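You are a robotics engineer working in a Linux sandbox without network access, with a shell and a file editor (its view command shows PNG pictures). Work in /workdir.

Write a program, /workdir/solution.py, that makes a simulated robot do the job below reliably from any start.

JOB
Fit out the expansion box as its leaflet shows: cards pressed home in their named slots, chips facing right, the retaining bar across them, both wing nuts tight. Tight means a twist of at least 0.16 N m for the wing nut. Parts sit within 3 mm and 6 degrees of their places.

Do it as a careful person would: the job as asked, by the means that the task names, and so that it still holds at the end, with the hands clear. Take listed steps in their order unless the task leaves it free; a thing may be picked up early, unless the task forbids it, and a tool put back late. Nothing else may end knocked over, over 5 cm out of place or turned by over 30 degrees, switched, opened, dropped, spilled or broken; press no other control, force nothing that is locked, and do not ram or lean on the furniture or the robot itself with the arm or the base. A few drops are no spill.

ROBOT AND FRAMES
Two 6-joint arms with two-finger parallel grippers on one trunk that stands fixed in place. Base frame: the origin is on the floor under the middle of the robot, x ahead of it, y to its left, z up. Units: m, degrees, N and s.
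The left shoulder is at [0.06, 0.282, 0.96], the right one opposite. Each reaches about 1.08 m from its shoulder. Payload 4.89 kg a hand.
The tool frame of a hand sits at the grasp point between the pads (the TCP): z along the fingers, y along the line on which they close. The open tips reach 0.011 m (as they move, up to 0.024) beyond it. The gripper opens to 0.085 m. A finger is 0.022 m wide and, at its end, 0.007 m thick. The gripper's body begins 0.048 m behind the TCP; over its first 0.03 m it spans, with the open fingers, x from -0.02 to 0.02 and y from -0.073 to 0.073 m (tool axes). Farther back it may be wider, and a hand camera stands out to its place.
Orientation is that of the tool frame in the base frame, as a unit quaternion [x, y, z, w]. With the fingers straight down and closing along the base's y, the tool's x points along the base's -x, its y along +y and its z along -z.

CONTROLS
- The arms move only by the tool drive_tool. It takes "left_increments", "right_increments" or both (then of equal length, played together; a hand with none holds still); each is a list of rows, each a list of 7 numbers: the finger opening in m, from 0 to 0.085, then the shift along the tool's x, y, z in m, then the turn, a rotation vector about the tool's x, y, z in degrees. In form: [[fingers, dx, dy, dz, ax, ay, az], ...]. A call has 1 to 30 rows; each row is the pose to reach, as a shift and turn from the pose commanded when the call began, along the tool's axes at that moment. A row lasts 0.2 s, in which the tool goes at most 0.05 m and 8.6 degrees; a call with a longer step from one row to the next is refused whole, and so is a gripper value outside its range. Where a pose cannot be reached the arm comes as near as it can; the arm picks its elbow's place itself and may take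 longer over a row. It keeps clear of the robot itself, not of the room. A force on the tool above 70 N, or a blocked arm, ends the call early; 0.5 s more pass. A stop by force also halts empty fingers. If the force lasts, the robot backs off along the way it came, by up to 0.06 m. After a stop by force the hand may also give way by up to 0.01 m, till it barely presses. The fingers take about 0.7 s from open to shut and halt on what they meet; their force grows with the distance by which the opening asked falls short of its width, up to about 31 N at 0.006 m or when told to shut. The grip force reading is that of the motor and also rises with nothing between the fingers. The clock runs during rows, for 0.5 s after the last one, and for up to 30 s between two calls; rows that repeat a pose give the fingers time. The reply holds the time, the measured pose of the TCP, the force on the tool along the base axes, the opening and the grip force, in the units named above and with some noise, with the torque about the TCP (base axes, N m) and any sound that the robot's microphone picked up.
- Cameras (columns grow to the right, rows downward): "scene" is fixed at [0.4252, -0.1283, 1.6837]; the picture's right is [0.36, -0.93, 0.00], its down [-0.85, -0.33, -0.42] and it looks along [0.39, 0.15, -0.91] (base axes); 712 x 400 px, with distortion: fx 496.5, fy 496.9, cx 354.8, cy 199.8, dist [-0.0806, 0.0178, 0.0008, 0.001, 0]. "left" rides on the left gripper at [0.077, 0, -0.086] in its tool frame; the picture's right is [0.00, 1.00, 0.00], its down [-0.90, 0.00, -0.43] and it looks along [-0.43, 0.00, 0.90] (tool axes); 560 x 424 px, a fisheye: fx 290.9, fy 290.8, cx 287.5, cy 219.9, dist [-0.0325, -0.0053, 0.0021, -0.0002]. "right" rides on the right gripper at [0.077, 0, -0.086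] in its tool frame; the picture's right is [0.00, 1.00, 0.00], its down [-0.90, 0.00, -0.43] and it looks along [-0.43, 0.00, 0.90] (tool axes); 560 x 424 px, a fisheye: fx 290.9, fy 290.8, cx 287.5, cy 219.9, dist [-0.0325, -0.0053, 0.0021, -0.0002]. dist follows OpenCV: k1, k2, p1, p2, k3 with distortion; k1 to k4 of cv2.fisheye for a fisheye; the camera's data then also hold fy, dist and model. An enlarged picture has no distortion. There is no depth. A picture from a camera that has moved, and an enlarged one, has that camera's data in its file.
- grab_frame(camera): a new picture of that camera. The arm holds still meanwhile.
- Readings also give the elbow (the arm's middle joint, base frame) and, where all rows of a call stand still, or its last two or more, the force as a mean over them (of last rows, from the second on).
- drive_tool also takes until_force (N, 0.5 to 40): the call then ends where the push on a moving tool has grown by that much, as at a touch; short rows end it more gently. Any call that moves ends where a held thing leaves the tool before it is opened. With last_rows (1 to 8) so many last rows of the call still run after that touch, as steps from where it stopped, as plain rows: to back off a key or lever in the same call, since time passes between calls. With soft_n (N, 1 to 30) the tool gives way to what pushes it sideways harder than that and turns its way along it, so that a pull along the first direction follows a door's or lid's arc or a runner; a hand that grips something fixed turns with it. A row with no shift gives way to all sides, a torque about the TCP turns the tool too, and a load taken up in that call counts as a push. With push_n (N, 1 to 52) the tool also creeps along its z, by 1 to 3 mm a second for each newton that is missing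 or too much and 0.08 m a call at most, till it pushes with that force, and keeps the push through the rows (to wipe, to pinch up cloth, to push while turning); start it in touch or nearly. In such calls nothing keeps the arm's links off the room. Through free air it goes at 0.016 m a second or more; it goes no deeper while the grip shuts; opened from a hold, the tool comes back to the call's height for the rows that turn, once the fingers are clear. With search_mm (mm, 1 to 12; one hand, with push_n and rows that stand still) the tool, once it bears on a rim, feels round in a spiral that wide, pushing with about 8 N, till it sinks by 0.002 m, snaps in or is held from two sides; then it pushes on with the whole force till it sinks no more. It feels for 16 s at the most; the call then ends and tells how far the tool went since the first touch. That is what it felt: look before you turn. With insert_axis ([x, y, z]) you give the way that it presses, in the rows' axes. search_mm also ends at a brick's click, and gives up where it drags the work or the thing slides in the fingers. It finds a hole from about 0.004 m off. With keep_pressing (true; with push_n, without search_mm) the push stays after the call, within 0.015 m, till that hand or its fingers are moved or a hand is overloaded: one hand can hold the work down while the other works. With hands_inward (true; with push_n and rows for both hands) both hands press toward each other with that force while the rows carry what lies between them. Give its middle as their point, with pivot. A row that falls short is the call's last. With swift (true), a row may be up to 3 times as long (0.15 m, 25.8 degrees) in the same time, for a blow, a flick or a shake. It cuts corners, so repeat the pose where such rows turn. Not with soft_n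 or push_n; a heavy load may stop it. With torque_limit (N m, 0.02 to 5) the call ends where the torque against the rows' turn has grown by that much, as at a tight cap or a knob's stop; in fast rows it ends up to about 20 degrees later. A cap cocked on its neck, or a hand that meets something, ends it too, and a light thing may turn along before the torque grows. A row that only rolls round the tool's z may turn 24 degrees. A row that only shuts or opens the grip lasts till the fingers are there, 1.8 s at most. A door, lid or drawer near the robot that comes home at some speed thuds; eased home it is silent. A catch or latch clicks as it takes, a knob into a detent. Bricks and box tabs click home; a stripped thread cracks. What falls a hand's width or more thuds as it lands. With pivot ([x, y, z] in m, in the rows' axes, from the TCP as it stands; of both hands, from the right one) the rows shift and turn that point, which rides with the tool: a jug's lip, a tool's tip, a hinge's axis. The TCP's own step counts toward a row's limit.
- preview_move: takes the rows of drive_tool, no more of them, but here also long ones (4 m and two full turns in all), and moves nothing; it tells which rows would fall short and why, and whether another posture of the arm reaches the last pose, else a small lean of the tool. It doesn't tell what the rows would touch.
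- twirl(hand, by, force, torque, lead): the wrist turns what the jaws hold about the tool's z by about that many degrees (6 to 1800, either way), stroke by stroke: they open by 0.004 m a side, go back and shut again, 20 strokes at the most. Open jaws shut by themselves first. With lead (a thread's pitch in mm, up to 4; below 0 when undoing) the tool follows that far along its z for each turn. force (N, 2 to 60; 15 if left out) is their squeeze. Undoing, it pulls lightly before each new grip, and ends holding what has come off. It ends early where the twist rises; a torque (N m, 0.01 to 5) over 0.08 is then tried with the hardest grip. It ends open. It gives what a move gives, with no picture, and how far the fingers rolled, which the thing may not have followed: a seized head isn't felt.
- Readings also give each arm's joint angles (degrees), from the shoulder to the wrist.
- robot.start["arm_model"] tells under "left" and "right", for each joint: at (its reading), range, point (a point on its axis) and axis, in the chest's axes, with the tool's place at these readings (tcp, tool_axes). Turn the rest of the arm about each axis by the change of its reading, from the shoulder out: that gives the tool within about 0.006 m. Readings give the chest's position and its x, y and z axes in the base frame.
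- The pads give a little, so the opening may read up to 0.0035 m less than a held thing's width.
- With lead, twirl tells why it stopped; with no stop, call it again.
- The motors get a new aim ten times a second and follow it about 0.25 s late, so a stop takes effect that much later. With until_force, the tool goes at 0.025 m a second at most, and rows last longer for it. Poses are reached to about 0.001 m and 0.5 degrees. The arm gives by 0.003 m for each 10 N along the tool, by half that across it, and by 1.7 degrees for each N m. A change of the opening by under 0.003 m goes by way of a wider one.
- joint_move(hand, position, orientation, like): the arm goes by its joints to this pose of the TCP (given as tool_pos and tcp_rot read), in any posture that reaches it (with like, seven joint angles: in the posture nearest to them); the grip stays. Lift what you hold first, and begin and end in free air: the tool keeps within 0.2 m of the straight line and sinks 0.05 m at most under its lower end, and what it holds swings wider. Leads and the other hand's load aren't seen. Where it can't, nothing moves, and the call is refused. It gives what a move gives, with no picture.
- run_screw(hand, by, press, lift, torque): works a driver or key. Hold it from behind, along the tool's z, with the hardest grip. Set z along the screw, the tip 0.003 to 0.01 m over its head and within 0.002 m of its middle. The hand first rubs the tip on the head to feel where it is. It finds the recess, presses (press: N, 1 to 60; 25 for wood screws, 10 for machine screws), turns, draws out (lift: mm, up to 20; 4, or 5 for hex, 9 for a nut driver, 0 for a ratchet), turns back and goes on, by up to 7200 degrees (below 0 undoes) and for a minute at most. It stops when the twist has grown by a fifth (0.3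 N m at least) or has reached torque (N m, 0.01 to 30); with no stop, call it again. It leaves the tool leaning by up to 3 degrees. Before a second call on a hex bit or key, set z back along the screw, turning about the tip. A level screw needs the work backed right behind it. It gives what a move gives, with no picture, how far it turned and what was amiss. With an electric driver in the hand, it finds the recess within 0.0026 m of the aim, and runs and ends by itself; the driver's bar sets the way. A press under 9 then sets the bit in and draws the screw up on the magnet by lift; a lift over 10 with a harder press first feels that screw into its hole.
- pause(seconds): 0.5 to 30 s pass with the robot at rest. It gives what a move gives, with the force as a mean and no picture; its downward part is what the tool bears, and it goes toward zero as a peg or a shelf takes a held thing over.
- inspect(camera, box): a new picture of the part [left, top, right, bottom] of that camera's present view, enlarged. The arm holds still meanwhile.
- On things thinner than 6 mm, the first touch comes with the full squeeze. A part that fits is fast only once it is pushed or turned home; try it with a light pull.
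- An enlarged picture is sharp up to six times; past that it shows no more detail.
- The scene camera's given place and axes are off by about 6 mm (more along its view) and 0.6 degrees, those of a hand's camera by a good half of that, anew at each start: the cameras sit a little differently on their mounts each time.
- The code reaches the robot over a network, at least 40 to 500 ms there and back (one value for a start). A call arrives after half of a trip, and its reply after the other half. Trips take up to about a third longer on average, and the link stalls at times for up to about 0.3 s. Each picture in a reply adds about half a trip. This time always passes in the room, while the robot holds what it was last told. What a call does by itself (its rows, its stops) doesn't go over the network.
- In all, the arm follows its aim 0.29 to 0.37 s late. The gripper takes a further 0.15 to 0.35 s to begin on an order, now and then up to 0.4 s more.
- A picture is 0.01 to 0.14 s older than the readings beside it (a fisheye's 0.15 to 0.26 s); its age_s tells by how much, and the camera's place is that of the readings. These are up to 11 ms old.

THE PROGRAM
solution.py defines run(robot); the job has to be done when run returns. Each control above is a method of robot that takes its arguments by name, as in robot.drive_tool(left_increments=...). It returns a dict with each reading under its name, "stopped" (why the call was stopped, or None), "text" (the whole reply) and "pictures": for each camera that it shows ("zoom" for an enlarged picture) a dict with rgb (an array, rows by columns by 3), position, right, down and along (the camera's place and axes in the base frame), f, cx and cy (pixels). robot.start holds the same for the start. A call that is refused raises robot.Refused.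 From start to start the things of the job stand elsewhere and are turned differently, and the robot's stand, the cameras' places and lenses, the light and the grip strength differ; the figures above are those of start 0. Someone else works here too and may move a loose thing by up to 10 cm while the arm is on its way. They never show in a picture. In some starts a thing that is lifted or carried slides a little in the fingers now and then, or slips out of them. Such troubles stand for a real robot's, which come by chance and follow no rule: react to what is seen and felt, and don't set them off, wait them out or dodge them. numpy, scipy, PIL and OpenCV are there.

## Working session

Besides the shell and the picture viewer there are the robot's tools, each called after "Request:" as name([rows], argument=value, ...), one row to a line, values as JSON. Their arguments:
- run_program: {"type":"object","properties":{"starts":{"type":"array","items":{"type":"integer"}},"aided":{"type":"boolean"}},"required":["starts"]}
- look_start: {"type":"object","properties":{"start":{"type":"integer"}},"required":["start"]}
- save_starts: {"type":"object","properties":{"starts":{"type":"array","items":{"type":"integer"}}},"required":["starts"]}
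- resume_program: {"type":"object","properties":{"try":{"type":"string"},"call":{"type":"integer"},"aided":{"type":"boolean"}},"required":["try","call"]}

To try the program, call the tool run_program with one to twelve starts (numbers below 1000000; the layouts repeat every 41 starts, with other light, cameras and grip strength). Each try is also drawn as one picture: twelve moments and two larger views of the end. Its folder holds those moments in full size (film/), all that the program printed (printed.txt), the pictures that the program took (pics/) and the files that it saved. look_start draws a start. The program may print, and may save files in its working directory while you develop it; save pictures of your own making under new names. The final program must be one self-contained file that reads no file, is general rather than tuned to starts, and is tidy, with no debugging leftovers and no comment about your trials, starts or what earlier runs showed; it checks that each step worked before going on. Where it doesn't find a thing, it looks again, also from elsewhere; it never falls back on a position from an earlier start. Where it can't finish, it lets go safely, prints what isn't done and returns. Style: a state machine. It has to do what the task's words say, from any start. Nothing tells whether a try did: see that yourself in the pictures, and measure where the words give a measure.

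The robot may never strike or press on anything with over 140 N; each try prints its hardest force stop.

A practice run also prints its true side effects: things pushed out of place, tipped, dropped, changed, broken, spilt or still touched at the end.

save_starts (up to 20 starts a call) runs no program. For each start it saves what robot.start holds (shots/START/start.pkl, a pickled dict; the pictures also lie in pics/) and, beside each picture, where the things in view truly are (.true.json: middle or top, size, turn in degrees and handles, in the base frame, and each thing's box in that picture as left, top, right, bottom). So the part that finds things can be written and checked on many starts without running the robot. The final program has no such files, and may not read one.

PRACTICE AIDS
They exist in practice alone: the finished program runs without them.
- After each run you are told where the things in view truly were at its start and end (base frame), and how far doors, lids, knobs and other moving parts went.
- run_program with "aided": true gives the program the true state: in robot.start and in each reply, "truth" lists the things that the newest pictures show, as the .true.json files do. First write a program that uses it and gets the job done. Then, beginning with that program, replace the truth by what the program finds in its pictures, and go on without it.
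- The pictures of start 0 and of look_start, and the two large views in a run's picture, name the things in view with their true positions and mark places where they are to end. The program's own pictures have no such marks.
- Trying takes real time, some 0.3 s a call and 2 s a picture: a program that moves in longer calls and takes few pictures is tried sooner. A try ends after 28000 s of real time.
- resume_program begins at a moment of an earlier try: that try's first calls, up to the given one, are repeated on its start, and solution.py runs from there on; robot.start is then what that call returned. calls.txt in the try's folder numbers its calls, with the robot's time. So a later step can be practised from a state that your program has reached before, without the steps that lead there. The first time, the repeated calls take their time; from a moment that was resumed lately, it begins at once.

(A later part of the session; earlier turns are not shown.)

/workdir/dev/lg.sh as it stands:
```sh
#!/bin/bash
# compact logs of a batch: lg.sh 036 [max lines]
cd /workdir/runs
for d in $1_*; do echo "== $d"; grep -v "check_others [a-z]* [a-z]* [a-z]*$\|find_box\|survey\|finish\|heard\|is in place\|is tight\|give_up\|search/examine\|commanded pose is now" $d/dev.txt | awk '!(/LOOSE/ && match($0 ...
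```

Request:
run_program(starts=[178,169,180,182,183,184,185,187,188,189,190,191], aided=true)

```text
start 178: the program ran to its end; ended at 986 s after 511 calls; force stops 0; side effects: xb video on the floor; picture: runs/046_start178/film.png
truly, at the start (base frame, m): expansion box middle [0.72, -0.013, 0.8], turned -101.0 degrees; retaining bar middle [0.755, 0.182, 0.759], turned 2.0 degrees; memory card middle [0.748, -0.325, 0.788], turned -52.0 degrees; video card middle [0.68, -0.238, 0.788], turned 128.0 degrees; sound card middle [0.77, -0.353, 0.788], turned -52.0 degrees; disk card middle [0.703, -0.268, 0.788], turned -52.0 degrees; printer card middle [0.724, -0.295, 0.788], turned 128.0 degrees; wing nut middle [0.7, 0.361, 0.748], turned 136.0 degrees; wing nut middle [0.941, 0.269, 0.748], turned -31.0 degrees; card holder middle [0.725, -0.296, 0.752], turned -52.0 degrees; bar rest middle [0.755, 0.182, 0.747], turned -88.0 degrees; microswitch middle [0.533, -0.689, 0.745], turned 70.0 degrees
truly, at the end (base frame, m): expansion box middle [0.72, -0.013, 0.8], turned -101.0 degrees; retaining bar middle [0.755, 0.182, 0.759], turned 2.0 degrees; memory card middle [0.743, 0.056, 0.801], turned -101.0 degrees; video card middle [0.319, -0.155, 0.005], turned -45.0 degrees; sound card middle [0.77, -0.352, 0.788], turned -52.0 degrees; disk card middle [0.703, -0.268, 0.788], turned -52.0 degrees; printer card middle [0.723, -0.294, 0.788], turned 128.0 degrees; wing nut middle [0.7, 0.361, 0.748], turned 136.0 degrees; wing nut middle [0.941, 0.269, 0.748], turned -31.0 degrees; bar rest middle [0.755, 0.182, 0.747], turned -88.0 degrees; card holder middle [0.724, -0.295, 0.752], turned -52.0 degrees
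3 troubles; left: ['video card', 'sound card', 'disk card', 'printer card', 'retaining bar'] [985.3, 511] 155 views 1528s real

start 169: the program ran to its end; ended at 2108 s after 1152 calls; force stops 0; side effects: xb bar is still touched; picture: runs/046_start169/film.png
truly, at the start (base frame, m): expansion box middle [0.712, 0.066, 0.8], turned -87.0 degrees; retaining bar middle [0.764, 0.288, 0.759], turned -5.0 degrees; memory card middle [0.8, -0.25, 0.788], turned -77.0 degrees; video card middle [0.775, -0.142, 0.788], turned 103.0 degrees; sound card middle [0.807, -0.285, 0.788], turned -77.0 degrees; disk card middle [0.784, -0.18, 0.788], turned -77.0 degrees; printer card middle [0.791, -0.212, 0.788], turned 103.0 degrees; wing nut middle [0.788, 0.44, 0.748], turned 0.0 degrees; wing nut middle [0.699, 0.42, 0.748], turned 35.0 degrees; card holder middle [0.791, -0.214, 0.752], turned -77.0 degrees; bar rest middle [0.764, 0.288, 0.747], turned -95.0 degrees; microswitch middle [0.533, -0.59, 0.745], turned 70.0 degrees
truly, at the end (base frame, m): expansion box middle [0.712, 0.066, 0.8], turned -87.0 degrees; retaining bar middle [0.765, 0.288, 0.789], turned -6.0 degrees; memory card middle [0.717, 0.138, 0.801], turned -87.0 degrees; video card middle [0.729, 0.058, 0.767], turned -4.0 degrees; sound card middle [0.721, 0.066, 0.815], turned -87.0 degrees; disk card middle [0.723, 0.03, 0.815], turned -87.0 degrees; printer card middle [0.725, -0.005, 0.801], turned -87.0 degrees; wing nut middle [0.788, 0.44, 0.748], turned 0.0 degrees; wing nut middle [0.699, 0.42, 0.748], turned 35.0 degrees; bar rest middle [0.764, 0.288, 0.747], turned -95.0 degrees; expansion box leaflet middle [0.94, 0.04, 0.889], turned -89.0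 degrees; microswitch middle [0.533, -0.59, 0.745], turned 70.0 degrees; microswitch middle [0.524, -0.659, 0.745], turned -165.0 degrees; microswitch middle [0.585, -0.651, 0.745], turned 10.0 degrees
32 troubles; left: ['retaining bar'] [2108.1, 1152] 230 views 2389s real

start 180: the program ran to its end; ended at 907 s after 534 calls; force stops 0; side effects: none; picture: runs/046_start180/film.png
truly, at the start (base frame, m): expansion box middle [0.783, -0.029, 0.8], turned -89.0 degrees; retaining bar middle [0.803, 0.155, 0.759], turned -1.0 degrees; memory card middle [0.85, -0.316, 0.788], turned -80.0 degrees; video card middle [0.831, -0.207, 0.788], turned 100.0 degrees; sound card middle [0.857, -0.351, 0.788], turned -80.0 degrees; disk card middle [0.838, -0.245, 0.788], turned -80.0 degrees; printer card middle [0.844, -0.278, 0.788], turned 100.0 degrees; wing nut middle [0.769, 0.227, 0.748], turned 16.0 degrees; wing nut middle [0.983, 0.166, 0.748], turned -49.0 degrees; card holder middle [0.844, -0.279, 0.752], turned -80.0 degrees; bar rest middle [0.803, 0.155, 0.747], turned -91.0 degrees
truly, at the end (base frame, m): expansion box middle [0.783, -0.029, 0.8], turned -89.0 degrees; retaining bar middle [0.792, -0.03, 0.849], turned -89.0 degrees; memory card middle [0.79, 0.043, 0.801], turned -89.0 degrees; video card middle [0.791, 0.007, 0.801], turned -89.0 degrees; sound card middle [0.792, -0.029, 0.801], turned -89.0 degrees; disk card middle [0.792, -0.065, 0.801], turned -89.0 degrees; printer card middle [0.793, -0.101, 0.802], turned -89.0 degrees; wing nut middle [0.769, 0.227, 0.748], turned 16.0 degrees; wing nut middle [0.983, 0.166, 0.748], turned -49.0 degrees; folded club t-shirt middle [0.532, 0.588, 0.771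], turned -89.0 degrees; folded club t-shirt middle [0.535, 0.592, 0.75], turned -91.0 degrees
5 troubles; left: [] [906.9, 534] 131 views 1300s real

start 182: the program ran to its end; ended at 1680 s after 855 calls; force stops 0; side effects: none; picture: runs/046_start182/film.png
truly, at the start (base frame, m): expansion box middle [0.731, 0.088, 0.8], turned -109.0 degrees; retaining bar middle [0.764, 0.286, 0.759], turned 10.0 degrees; memory card middle [0.718, -0.282, 0.788], turned -81.0 degrees; video card middle [0.701, -0.173, 0.788], turned 99.0 degrees; sound card middle [0.724, -0.318, 0.788], turned -81.0 degrees; disk card middle [0.707, -0.211, 0.788], turned -81.0 degrees; printer card middle [0.712, -0.244, 0.788], turned 99.0 degrees; wing nut middle [0.738, 0.412, 0.748], turned 88.0 degrees; wing nut middle [0.863, 0.442, 0.748], turned -79.0 degrees; card holder middle [0.712, -0.245, 0.752], turned -81.0 degrees; microswitch middle [0.533, -0.59, 0.745], turned 70.0 degrees; bar rest middle [0.764, 0.286, 0.747], turned -80.0 degrees; stick shaft middle [0.699, -0.655, 0.788], turned -90.0 degrees; gate plate middle [0.659, -0.655, 0.761], turned -90.0 degrees; microswitch middle [0.585, -0.651, 0.745], turned 10.0 degrees
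truly, at the end (base frame, m): expansion box middle [0.732, 0.088, 0.8], turned -109.0 degrees; retaining bar middle [0.74, 0.085, 0.849], turned 71.0 degrees; memory card middle [0.763, 0.154, 0.801], turned -109.0 degrees; video card middle [0.751, 0.12, 0.801], turned -109.0 degrees; sound card middle [0.74, 0.086, 0.801], turned -108.0 degrees; disk card middle [0.728, 0.052, 0.801], turned -109.0 degrees; printer card middle [0.717, 0.017, 0.801], turned -108.0 degrees; wing nut middle [0.738, 0.412, 0.748], turned 88.0 degrees; wing nut middle [0.863, 0.442, 0.748], turned -79.0 degrees; folded club t-shirt middle [0.482, 0.688, 0.771], turned -89.0 degrees; folded club t-shirt middle [0.485, 0.692, 0.75], turned -91.0 degrees; microswitch middle [0.533, -0.59, 0.745], turned 70.0 degrees; microswitch middle [0.524, -0.659, 0.745], turned -165.0 degrees
9 troubles; left: [] [1679.6, 855] 197 views 2129s real

start 183: the program ran to its end; ended at 684 s after 437 calls; force stops 0; side effects: none; picture: runs/046_start183/film.png
truly, at the start (base frame, m): expansion box middle [0.724, -0.086, 0.8], turned -78.0 degrees; retaining bar middle [0.743, 0.105, 0.759], turned -6.0 degrees; memory card middle [0.691, -0.384, 0.788], turned -98.0 degrees; video card middle [0.707, -0.275, 0.788], turned 82.0 degrees; sound card middle [0.686, -0.42, 0.788], turned -98.0 degrees; disk card middle [0.701, -0.313, 0.788], turned -98.0 degrees; printer card middle [0.697, -0.347, 0.788], turned 82.0 degrees; wing nut middle [0.802, 0.225, 0.748], turned 138.0 degrees; wing nut middle [0.908, 0.233, 0.748], turned 15.0 degrees; card holder middle [0.696, -0.348, 0.752], turned -98.0 degrees; bar rest middle [0.743, 0.105, 0.747], turned -96.0 degrees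; expansion box leaflet middle [0.936, -0.076, 0.889], turned -91.0 degrees
truly, at the end (base frame, m): expansion box middle [0.724, -0.085, 0.8], turned -78.0 degrees; retaining bar middle [0.732, -0.085, 0.849], turned -78.0 degrees; memory card middle [0.718, -0.013, 0.801], turned -78.0 degrees; video card middle [0.725, -0.049, 0.801], turned -78.0 degrees; sound card middle [0.732, -0.084, 0.801], turned -78.0 degrees; disk card middle [0.74, -0.119, 0.801], turned -78.0 degrees; printer card middle [0.747, -0.154, 0.801], turned -78.0 degrees; wing nut middle [0.799, 0.229, 0.748], turned 140.0 degrees; wing nut middle [0.908, 0.233, 0.748], turned 15.0 degrees; folded club t-shirt middle [0.482, 0.538, 0.771], turned -89.0 degrees; folded club t-shirt middle [0.485, 0.542, 0.75], turned -91.0 degrees; microswitch middle [0.533, -0.739, 0.745], turned 70.0 degrees
1 troubles; left: [] [684.0, 437] 104 views 900s real

start 184: the program ran to its end; ended at 1121 s after 618 calls; force stops 0; side effects: none; picture: runs/046_start184/film.png
truly, at the start (base frame, m): expansion box middle [0.684, -0.06, 0.8], turned -93.0 degrees; retaining bar middle [0.74, 0.127, 0.759], turned 4.0 degrees; memory card middle [0.699, -0.406, 0.788], turned -76.0 degrees; video card middle [0.672, -0.3, 0.788], turned 104.0 degrees; sound card middle [0.708, -0.441, 0.788], turned -76.0 degrees; disk card middle [0.681, -0.337, 0.788], turned -76.0 degrees; printer card middle [0.69, -0.369, 0.788], turned 104.0 degrees; wing nut middle [0.699, 0.278, 0.748], turned -3.0 degrees; wing nut middle [0.853, 0.189, 0.748], turned 159.0 degrees; bar rest middle [0.74, 0.127, 0.747], turned -86.0 degrees; card holder middle [0.69, -0.37, 0.752], turned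 -76.0 degrees; expansion box leaflet middle [0.877, -0.225, 0.889], turned -93.0 degrees
truly, at the end (base frame, m): expansion box middle [0.684, -0.06, 0.8], turned -93.0 degrees; retaining bar middle [0.693, -0.061, 0.849], turned 86.0 degrees; memory card middle [0.697, 0.012, 0.801], turned -93.0 degrees; video card middle [0.694, -0.024, 0.801], turned -93.0 degrees; sound card middle [0.692, -0.06, 0.801], turned -93.0 degrees; disk card middle [0.69, -0.096, 0.801], turned -93.0 degrees; printer card middle [0.688, -0.132, 0.801], turned -93.0 degrees; wing nut middle [0.699, 0.278, 0.748], turned -3.0 degrees; wing nut middle [0.853, 0.189, 0.748], turned 159.0 degrees; microswitch middle [0.483, -0.739, 0.745], turned 70.0 degrees
6 troubles; left: [] [1120.8, 618] 144 views 1393s real

start 185: the program ran to its end; ended at 1168 s after 605 calls; force stops 0; side effects: none; picture: runs/046_start185/film.png
truly, at the start (base frame, m): expansion box middle [0.735, -0.055, 0.8], turned -74.0 degrees; retaining bar middle [0.739, 0.129, 0.759], turned 9.0 degrees; memory card middle [0.737, -0.349, 0.788], turned -80.0 degrees; video card middle [0.718, -0.24, 0.788], turned 100.0 degrees; sound card middle [0.744, -0.384, 0.788], turned -80.0 degrees; disk card middle [0.725, -0.278, 0.788], turned -80.0 degrees; printer card middle [0.731, -0.311, 0.788], turned 100.0 degrees; wing nut middle [0.639, 0.255, 0.748], turned 124.0 degrees; wing nut middle [0.791, 0.234, 0.748], turned 101.0 degrees; bar rest middle [0.739, 0.129, 0.747], turned -81.0 degrees; card holder middle [0.731, -0.312, 0.752], turned -80.0 degrees; expansion box leaflet middle [0.938, -0.045, 0.889], turned -89.0 degrees
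truly, at the end (base frame, m): expansion box middle [0.735, -0.056, 0.8], turned -74.0 degrees; retaining bar middle [0.743, -0.054, 0.849], turned -74.0 degrees; memory card middle [0.723, 0.016, 0.801], turned -74.0 degrees; video card middle [0.733, -0.019, 0.801], turned -73.0 degrees; sound card middle [0.743, -0.053, 0.801], turned -73.0 degrees; disk card middle [0.754, -0.088, 0.801], turned -73.0 degrees; printer card middle [0.764, -0.122, 0.801], turned -74.0 degrees; wing nut middle [0.639, 0.255, 0.748], turned 124.0 degrees; wing nut middle [0.791, 0.234, 0.748], turned 101.0 degrees; folded club t-shirt middle [0.482, 0.588, 0.771], turned -89.0 degrees; folded club t-shirt middle [0.485, 0.592, 0.75], turned -91.0 degrees; card holder middle [0.731, -0.313, 0.752], turned -80.0 degrees
4 troubles; left: [] [1168.0, 605] 135 views 1454s real

start 187: the program ran to its end; ended at 1226 s after 630 calls; force stops 0; side effects: xb printer on the floor; picture: runs/046_start187/film.png
truly, at the start (base frame, m): expansion box middle [0.756, 0.028, 0.8], turned -109.0 degrees; retaining bar middle [0.718, 0.245, 0.759], turned -21.0 degrees; memory card middle [0.768, -0.275, 0.788], turned -86.0 degrees; video card middle [0.761, -0.165, 0.788], turned 94.0 degrees; sound card middle [0.771, -0.311, 0.788], turned -86.0 degrees; disk card middle [0.763, -0.203, 0.788], turned -86.0 degrees; printer card middle [0.766, -0.237, 0.788], turned 94.0 degrees; wing nut middle [0.749, 0.345, 0.748], turned -48.0 degrees; wing nut middle [0.87, 0.276, 0.748], turned 113.0 degrees; card holder middle [0.766, -0.238, 0.752], turned -86.0 degrees; bar rest middle [0.718, 0.245, 0.747], turned -111.0 degrees; expansion box leaflet middle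 [0.931, 0.0, 0.889], turned -90.0 degrees; microswitch middle [0.533, -0.64, 0.745], turned 70.0 degrees; stick shaft middle [0.699, -0.705, 0.788], turned -90.0 degrees; gate plate middle [0.659, -0.705, 0.761], turned -90.0 degrees
truly, at the end (base frame, m): expansion box middle [0.756, 0.028, 0.8], turned -109.0 degrees; retaining bar middle [0.764, 0.025, 0.849], turned -108.0 degrees; memory card middle [0.787, 0.093, 0.801], turned -109.0 degrees; video card middle [0.776, 0.059, 0.801], turned -109.0 degrees; sound card middle [0.764, 0.025, 0.801], turned -109.0 degrees; disk card middle [0.753, -0.009, 0.801], turned -109.0 degrees; printer card middle [0.376, -0.215, 0.005], turned 24.0 degrees; wing nut middle [0.749, 0.345, 0.748], turned -48.0 degrees; wing nut middle [0.87, 0.276, 0.748], turned 113.0 degrees; folded club t-shirt middle [0.482, 0.638, 0.771], turned -89.0 degrees; folded club t-shirt middle [0.485, 0.642, 0.75], turned -91.0 degrees; microswitch middle [0.533, -0.64, 0.745], turned 70.0 degrees
5 troubles; left: [] [1225.9, 630] 167 views 1622s real

start 188: the program ran to its end; ended at 1124 s after 666 calls; force stops 0; side effects: none; picture: runs/046_start188/film.png
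truly, at the start (base frame, m): expansion box middle [0.856, 0.043, 0.8], turned -102.0 degrees; retaining bar middle [0.858, 0.311, 0.759], turned 6.0 degrees; memory card middle [0.802, -0.25, 0.788], turned -97.0 degrees; video card middle [0.815, -0.141, 0.788], turned 83.0 degrees; sound card middle [0.798, -0.286, 0.788], turned -97.0 degrees; disk card middle [0.811, -0.179, 0.788], turned -97.0 degrees; printer card middle [0.807, -0.212, 0.788], turned 83.0 degrees; wing nut middle [0.776, 0.441, 0.748], turned 21.0 degrees; wing nut middle [0.936, 0.431, 0.748], turned -36.0 degrees; microswitch middle [0.633, -0.589, 0.745], turned 70.0 degrees; card holder middle [0.806, -0.214, 0.752], turned -97.0 degrees; microswitch middle [0.624, -0.658, 0.745], turned -165.0 degrees; bar rest middle [0.858, 0.311, 0.747], turned -84.0 degrees; microswitch middle [0.685, -0.651, 0.745], turned 10.0 degrees; gate plate middle [0.759, -0.655, 0.761], turned -90.0 degrees; stick shaft middle [0.799, -0.655, 0.788], turned -90.0 degrees
truly, at the end (base frame, m): expansion box middle [0.856, 0.043, 0.8], turned -102.0 degrees; retaining bar middle [0.864, 0.04, 0.849], turned -101.0 degrees; memory card middle [0.879, 0.112, 0.801], turned -102.0 degrees; video card middle [0.871, 0.076, 0.801], turned -102.0 degrees; sound card middle [0.864, 0.041, 0.801], turned -102.0 degrees; disk card middle [0.857, 0.006, 0.801], turned -102.0 degrees; printer card middle [0.849, -0.029, 0.801], turned -102.0 degrees; wing nut middle [0.776, 0.441, 0.748], turned 21.0 degrees; wing nut middle [0.936, 0.431, 0.748], turned -36.0 degrees; microswitch middle [0.633, -0.589, 0.745], turned 70.0 degrees; folded club t-shirt middle [0.582, 0.688, 0.771], turned -89.0 degrees
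8 troubles; left: [] [1123.8, 666] 151 views 1505s real

start 189: the program ran to its end; ended at 890 s after 533 calls; force stops 0; side effects: none; picture: runs/046_start189/film.png
truly, at the start (base frame, m): expansion box middle [0.819, -0.01, 0.8], turned -75.0 degrees; retaining bar middle [0.807, 0.188, 0.759], turned 9.0 degrees; memory card middle [0.879, -0.303, 0.788], turned -88.0 degrees; video card middle [0.876, -0.193, 0.788], turned 92.0 degrees; sound card middle [0.88, -0.339, 0.788], turned -88.0 degrees; disk card middle [0.877, -0.231, 0.788], turned -88.0 degrees; printer card middle [0.878, -0.265, 0.788], turned 92.0 degrees; wing nut middle [0.742, 0.304, 0.748], turned 116.0 degrees; wing nut middle [0.837, 0.266, 0.748], turned 131.0 degrees; bar rest middle [0.807, 0.188, 0.747], turned -81.0 degrees; card holder middle [0.878, -0.266, 0.752], turned -88.0 degrees
truly, at the end (base frame, m): expansion box middle [0.818, -0.011, 0.8], turned -75.0 degrees; retaining bar middle [0.827, -0.008, 0.849], turned -75.0 degrees; memory card middle [0.809, 0.061, 0.801], turned -75.0 degrees; video card middle [0.818, 0.026, 0.801], turned -75.0 degrees; sound card middle [0.827, -0.008, 0.801], turned -75.0 degrees; disk card middle [0.836, -0.043, 0.801], turned -75.0 degrees; printer card middle [0.845, -0.078, 0.801], turned -75.0 degrees; wing nut middle [0.742, 0.304, 0.748], turned 116.0 degrees; wing nut middle [0.837, 0.266, 0.748], turned 131.0 degrees; folded club t-shirt middle [0.582, 0.588, 0.771], turned -89.0 degrees; folded club t-shirt middle [0.585, 0.592, 0.75], turned -91.0 degrees
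2 troubles; left: [] [890.3, 533] 125 views 1220s real

start 190: the program ran to its end; ended at 808 s after 480 calls; force stops 0; side effects: none; picture: runs/046_start190/film.png
truly, at the start (base frame, m): expansion box middle [0.726, -0.015, 0.8], turned -91.0 degrees; retaining bar middle [0.864, 0.219, 0.759], turned 1.0 degrees; memory card middle [0.738, -0.306, 0.788], turned -94.0 degrees; video card middle [0.745, -0.196, 0.788], turned 86.0 degrees; sound card middle [0.735, -0.342, 0.788], turned -94.0 degrees; disk card middle [0.743, -0.234, 0.788], turned -94.0 degrees; printer card middle [0.74, -0.268, 0.788], turned 86.0 degrees; wing nut middle [0.664, 0.296, 0.748], turned -3.0 degrees; wing nut middle [0.751, 0.377, 0.748], turned 24.0 degrees; card holder middle [0.74, -0.269, 0.752], turned -94.0 degrees; expansion box leaflet middle [0.892, -0.05, 0.889], turned -93.0 degrees; bar rest middle [0.864, 0.219, 0.747], turned -89.0 degrees; microswitch middle [0.533, -0.64, 0.745], turned 70.0 degrees
truly, at the end (base frame, m): expansion box middle [0.726, -0.015, 0.8], turned -91.0 degrees; retaining bar middle [0.735, -0.016, 0.849], turned -91.0 degrees; memory card middle [0.736, 0.057, 0.801], turned -91.0 degrees; video card middle [0.735, 0.02, 0.801], turned -91.0 degrees; sound card middle [0.735, -0.015, 0.801], turned -91.0 degrees; disk card middle [0.734, -0.052, 0.801], turned -91.0 degrees; printer card middle [0.733, -0.087, 0.801], turned -91.0 degrees; wing nut middle [0.664, 0.296, 0.748], turned -3.0 degrees; wing nut middle [0.751, 0.377, 0.748], turned 24.0 degrees; folded club t-shirt middle [0.482, 0.638, 0.771], turned -89.0 degrees; folded club t-shirt middle [0.485, 0.642, 0.75], turned -91.0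 degrees; microswitch middle [0.533, -0.64, 0.745], turned 70.0 degrees
2 troubles; left: [] [807.9, 480] 111 views 1016s real

start 191: the program ran to its end; ended at 1188 s after 567 calls; force stops 0; side effects: none; picture: runs/046_start191/film.png
truly, at the start (base frame, m): expansion box middle [0.878, -0.003, 0.8], turned -93.0 degrees; retaining bar middle [0.893, 0.25, 0.759], turned -12.0 degrees; memory card middle [0.785, -0.312, 0.788], turned -106.0 degrees; video card middle [0.816, -0.206, 0.788], turned 74.0 degrees; sound card middle [0.775, -0.347, 0.788], turned -106.0 degrees; disk card middle [0.805, -0.243, 0.788], turned -106.0 degrees; printer card middle [0.796, -0.275, 0.788], turned 74.0 degrees; wing nut middle [0.947, 0.406, 0.748], turned -21.0 degrees; wing nut middle [0.769, 0.349, 0.748], turned -85.0 degrees; card holder middle [0.795, -0.276, 0.752], turned -106.0 degrees
truly, at the end (base frame, m): expansion box middle [0.877, -0.003, 0.8], turned -93.0 degrees; retaining bar middle [0.885, -0.003, 0.849], turned 87.0 degrees; memory card middle [0.89, 0.069, 0.801], turned -93.0 degrees; video card middle [0.888, 0.033, 0.801], turned -93.0 degrees; sound card middle [0.886, -0.003, 0.801], turned -93.0 degrees; disk card middle [0.884, -0.039, 0.802], turned -93.0 degrees; printer card middle [0.882, -0.075, 0.801], turned -93.0 degrees; wing nut middle [0.947, 0.406, 0.748], turned -21.0 degrees; wing nut middle [0.769, 0.349, 0.748], turned -85.0 degrees; folded club t-shirt middle [0.582, 0.638, 0.771], turned -89.0 degrees; folded club t-shirt middle [0.585, 0.642, 0.75], turned -91.0 degrees
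6 troubles; left: [] [1188.0, 567] 135 views 1393s real
```

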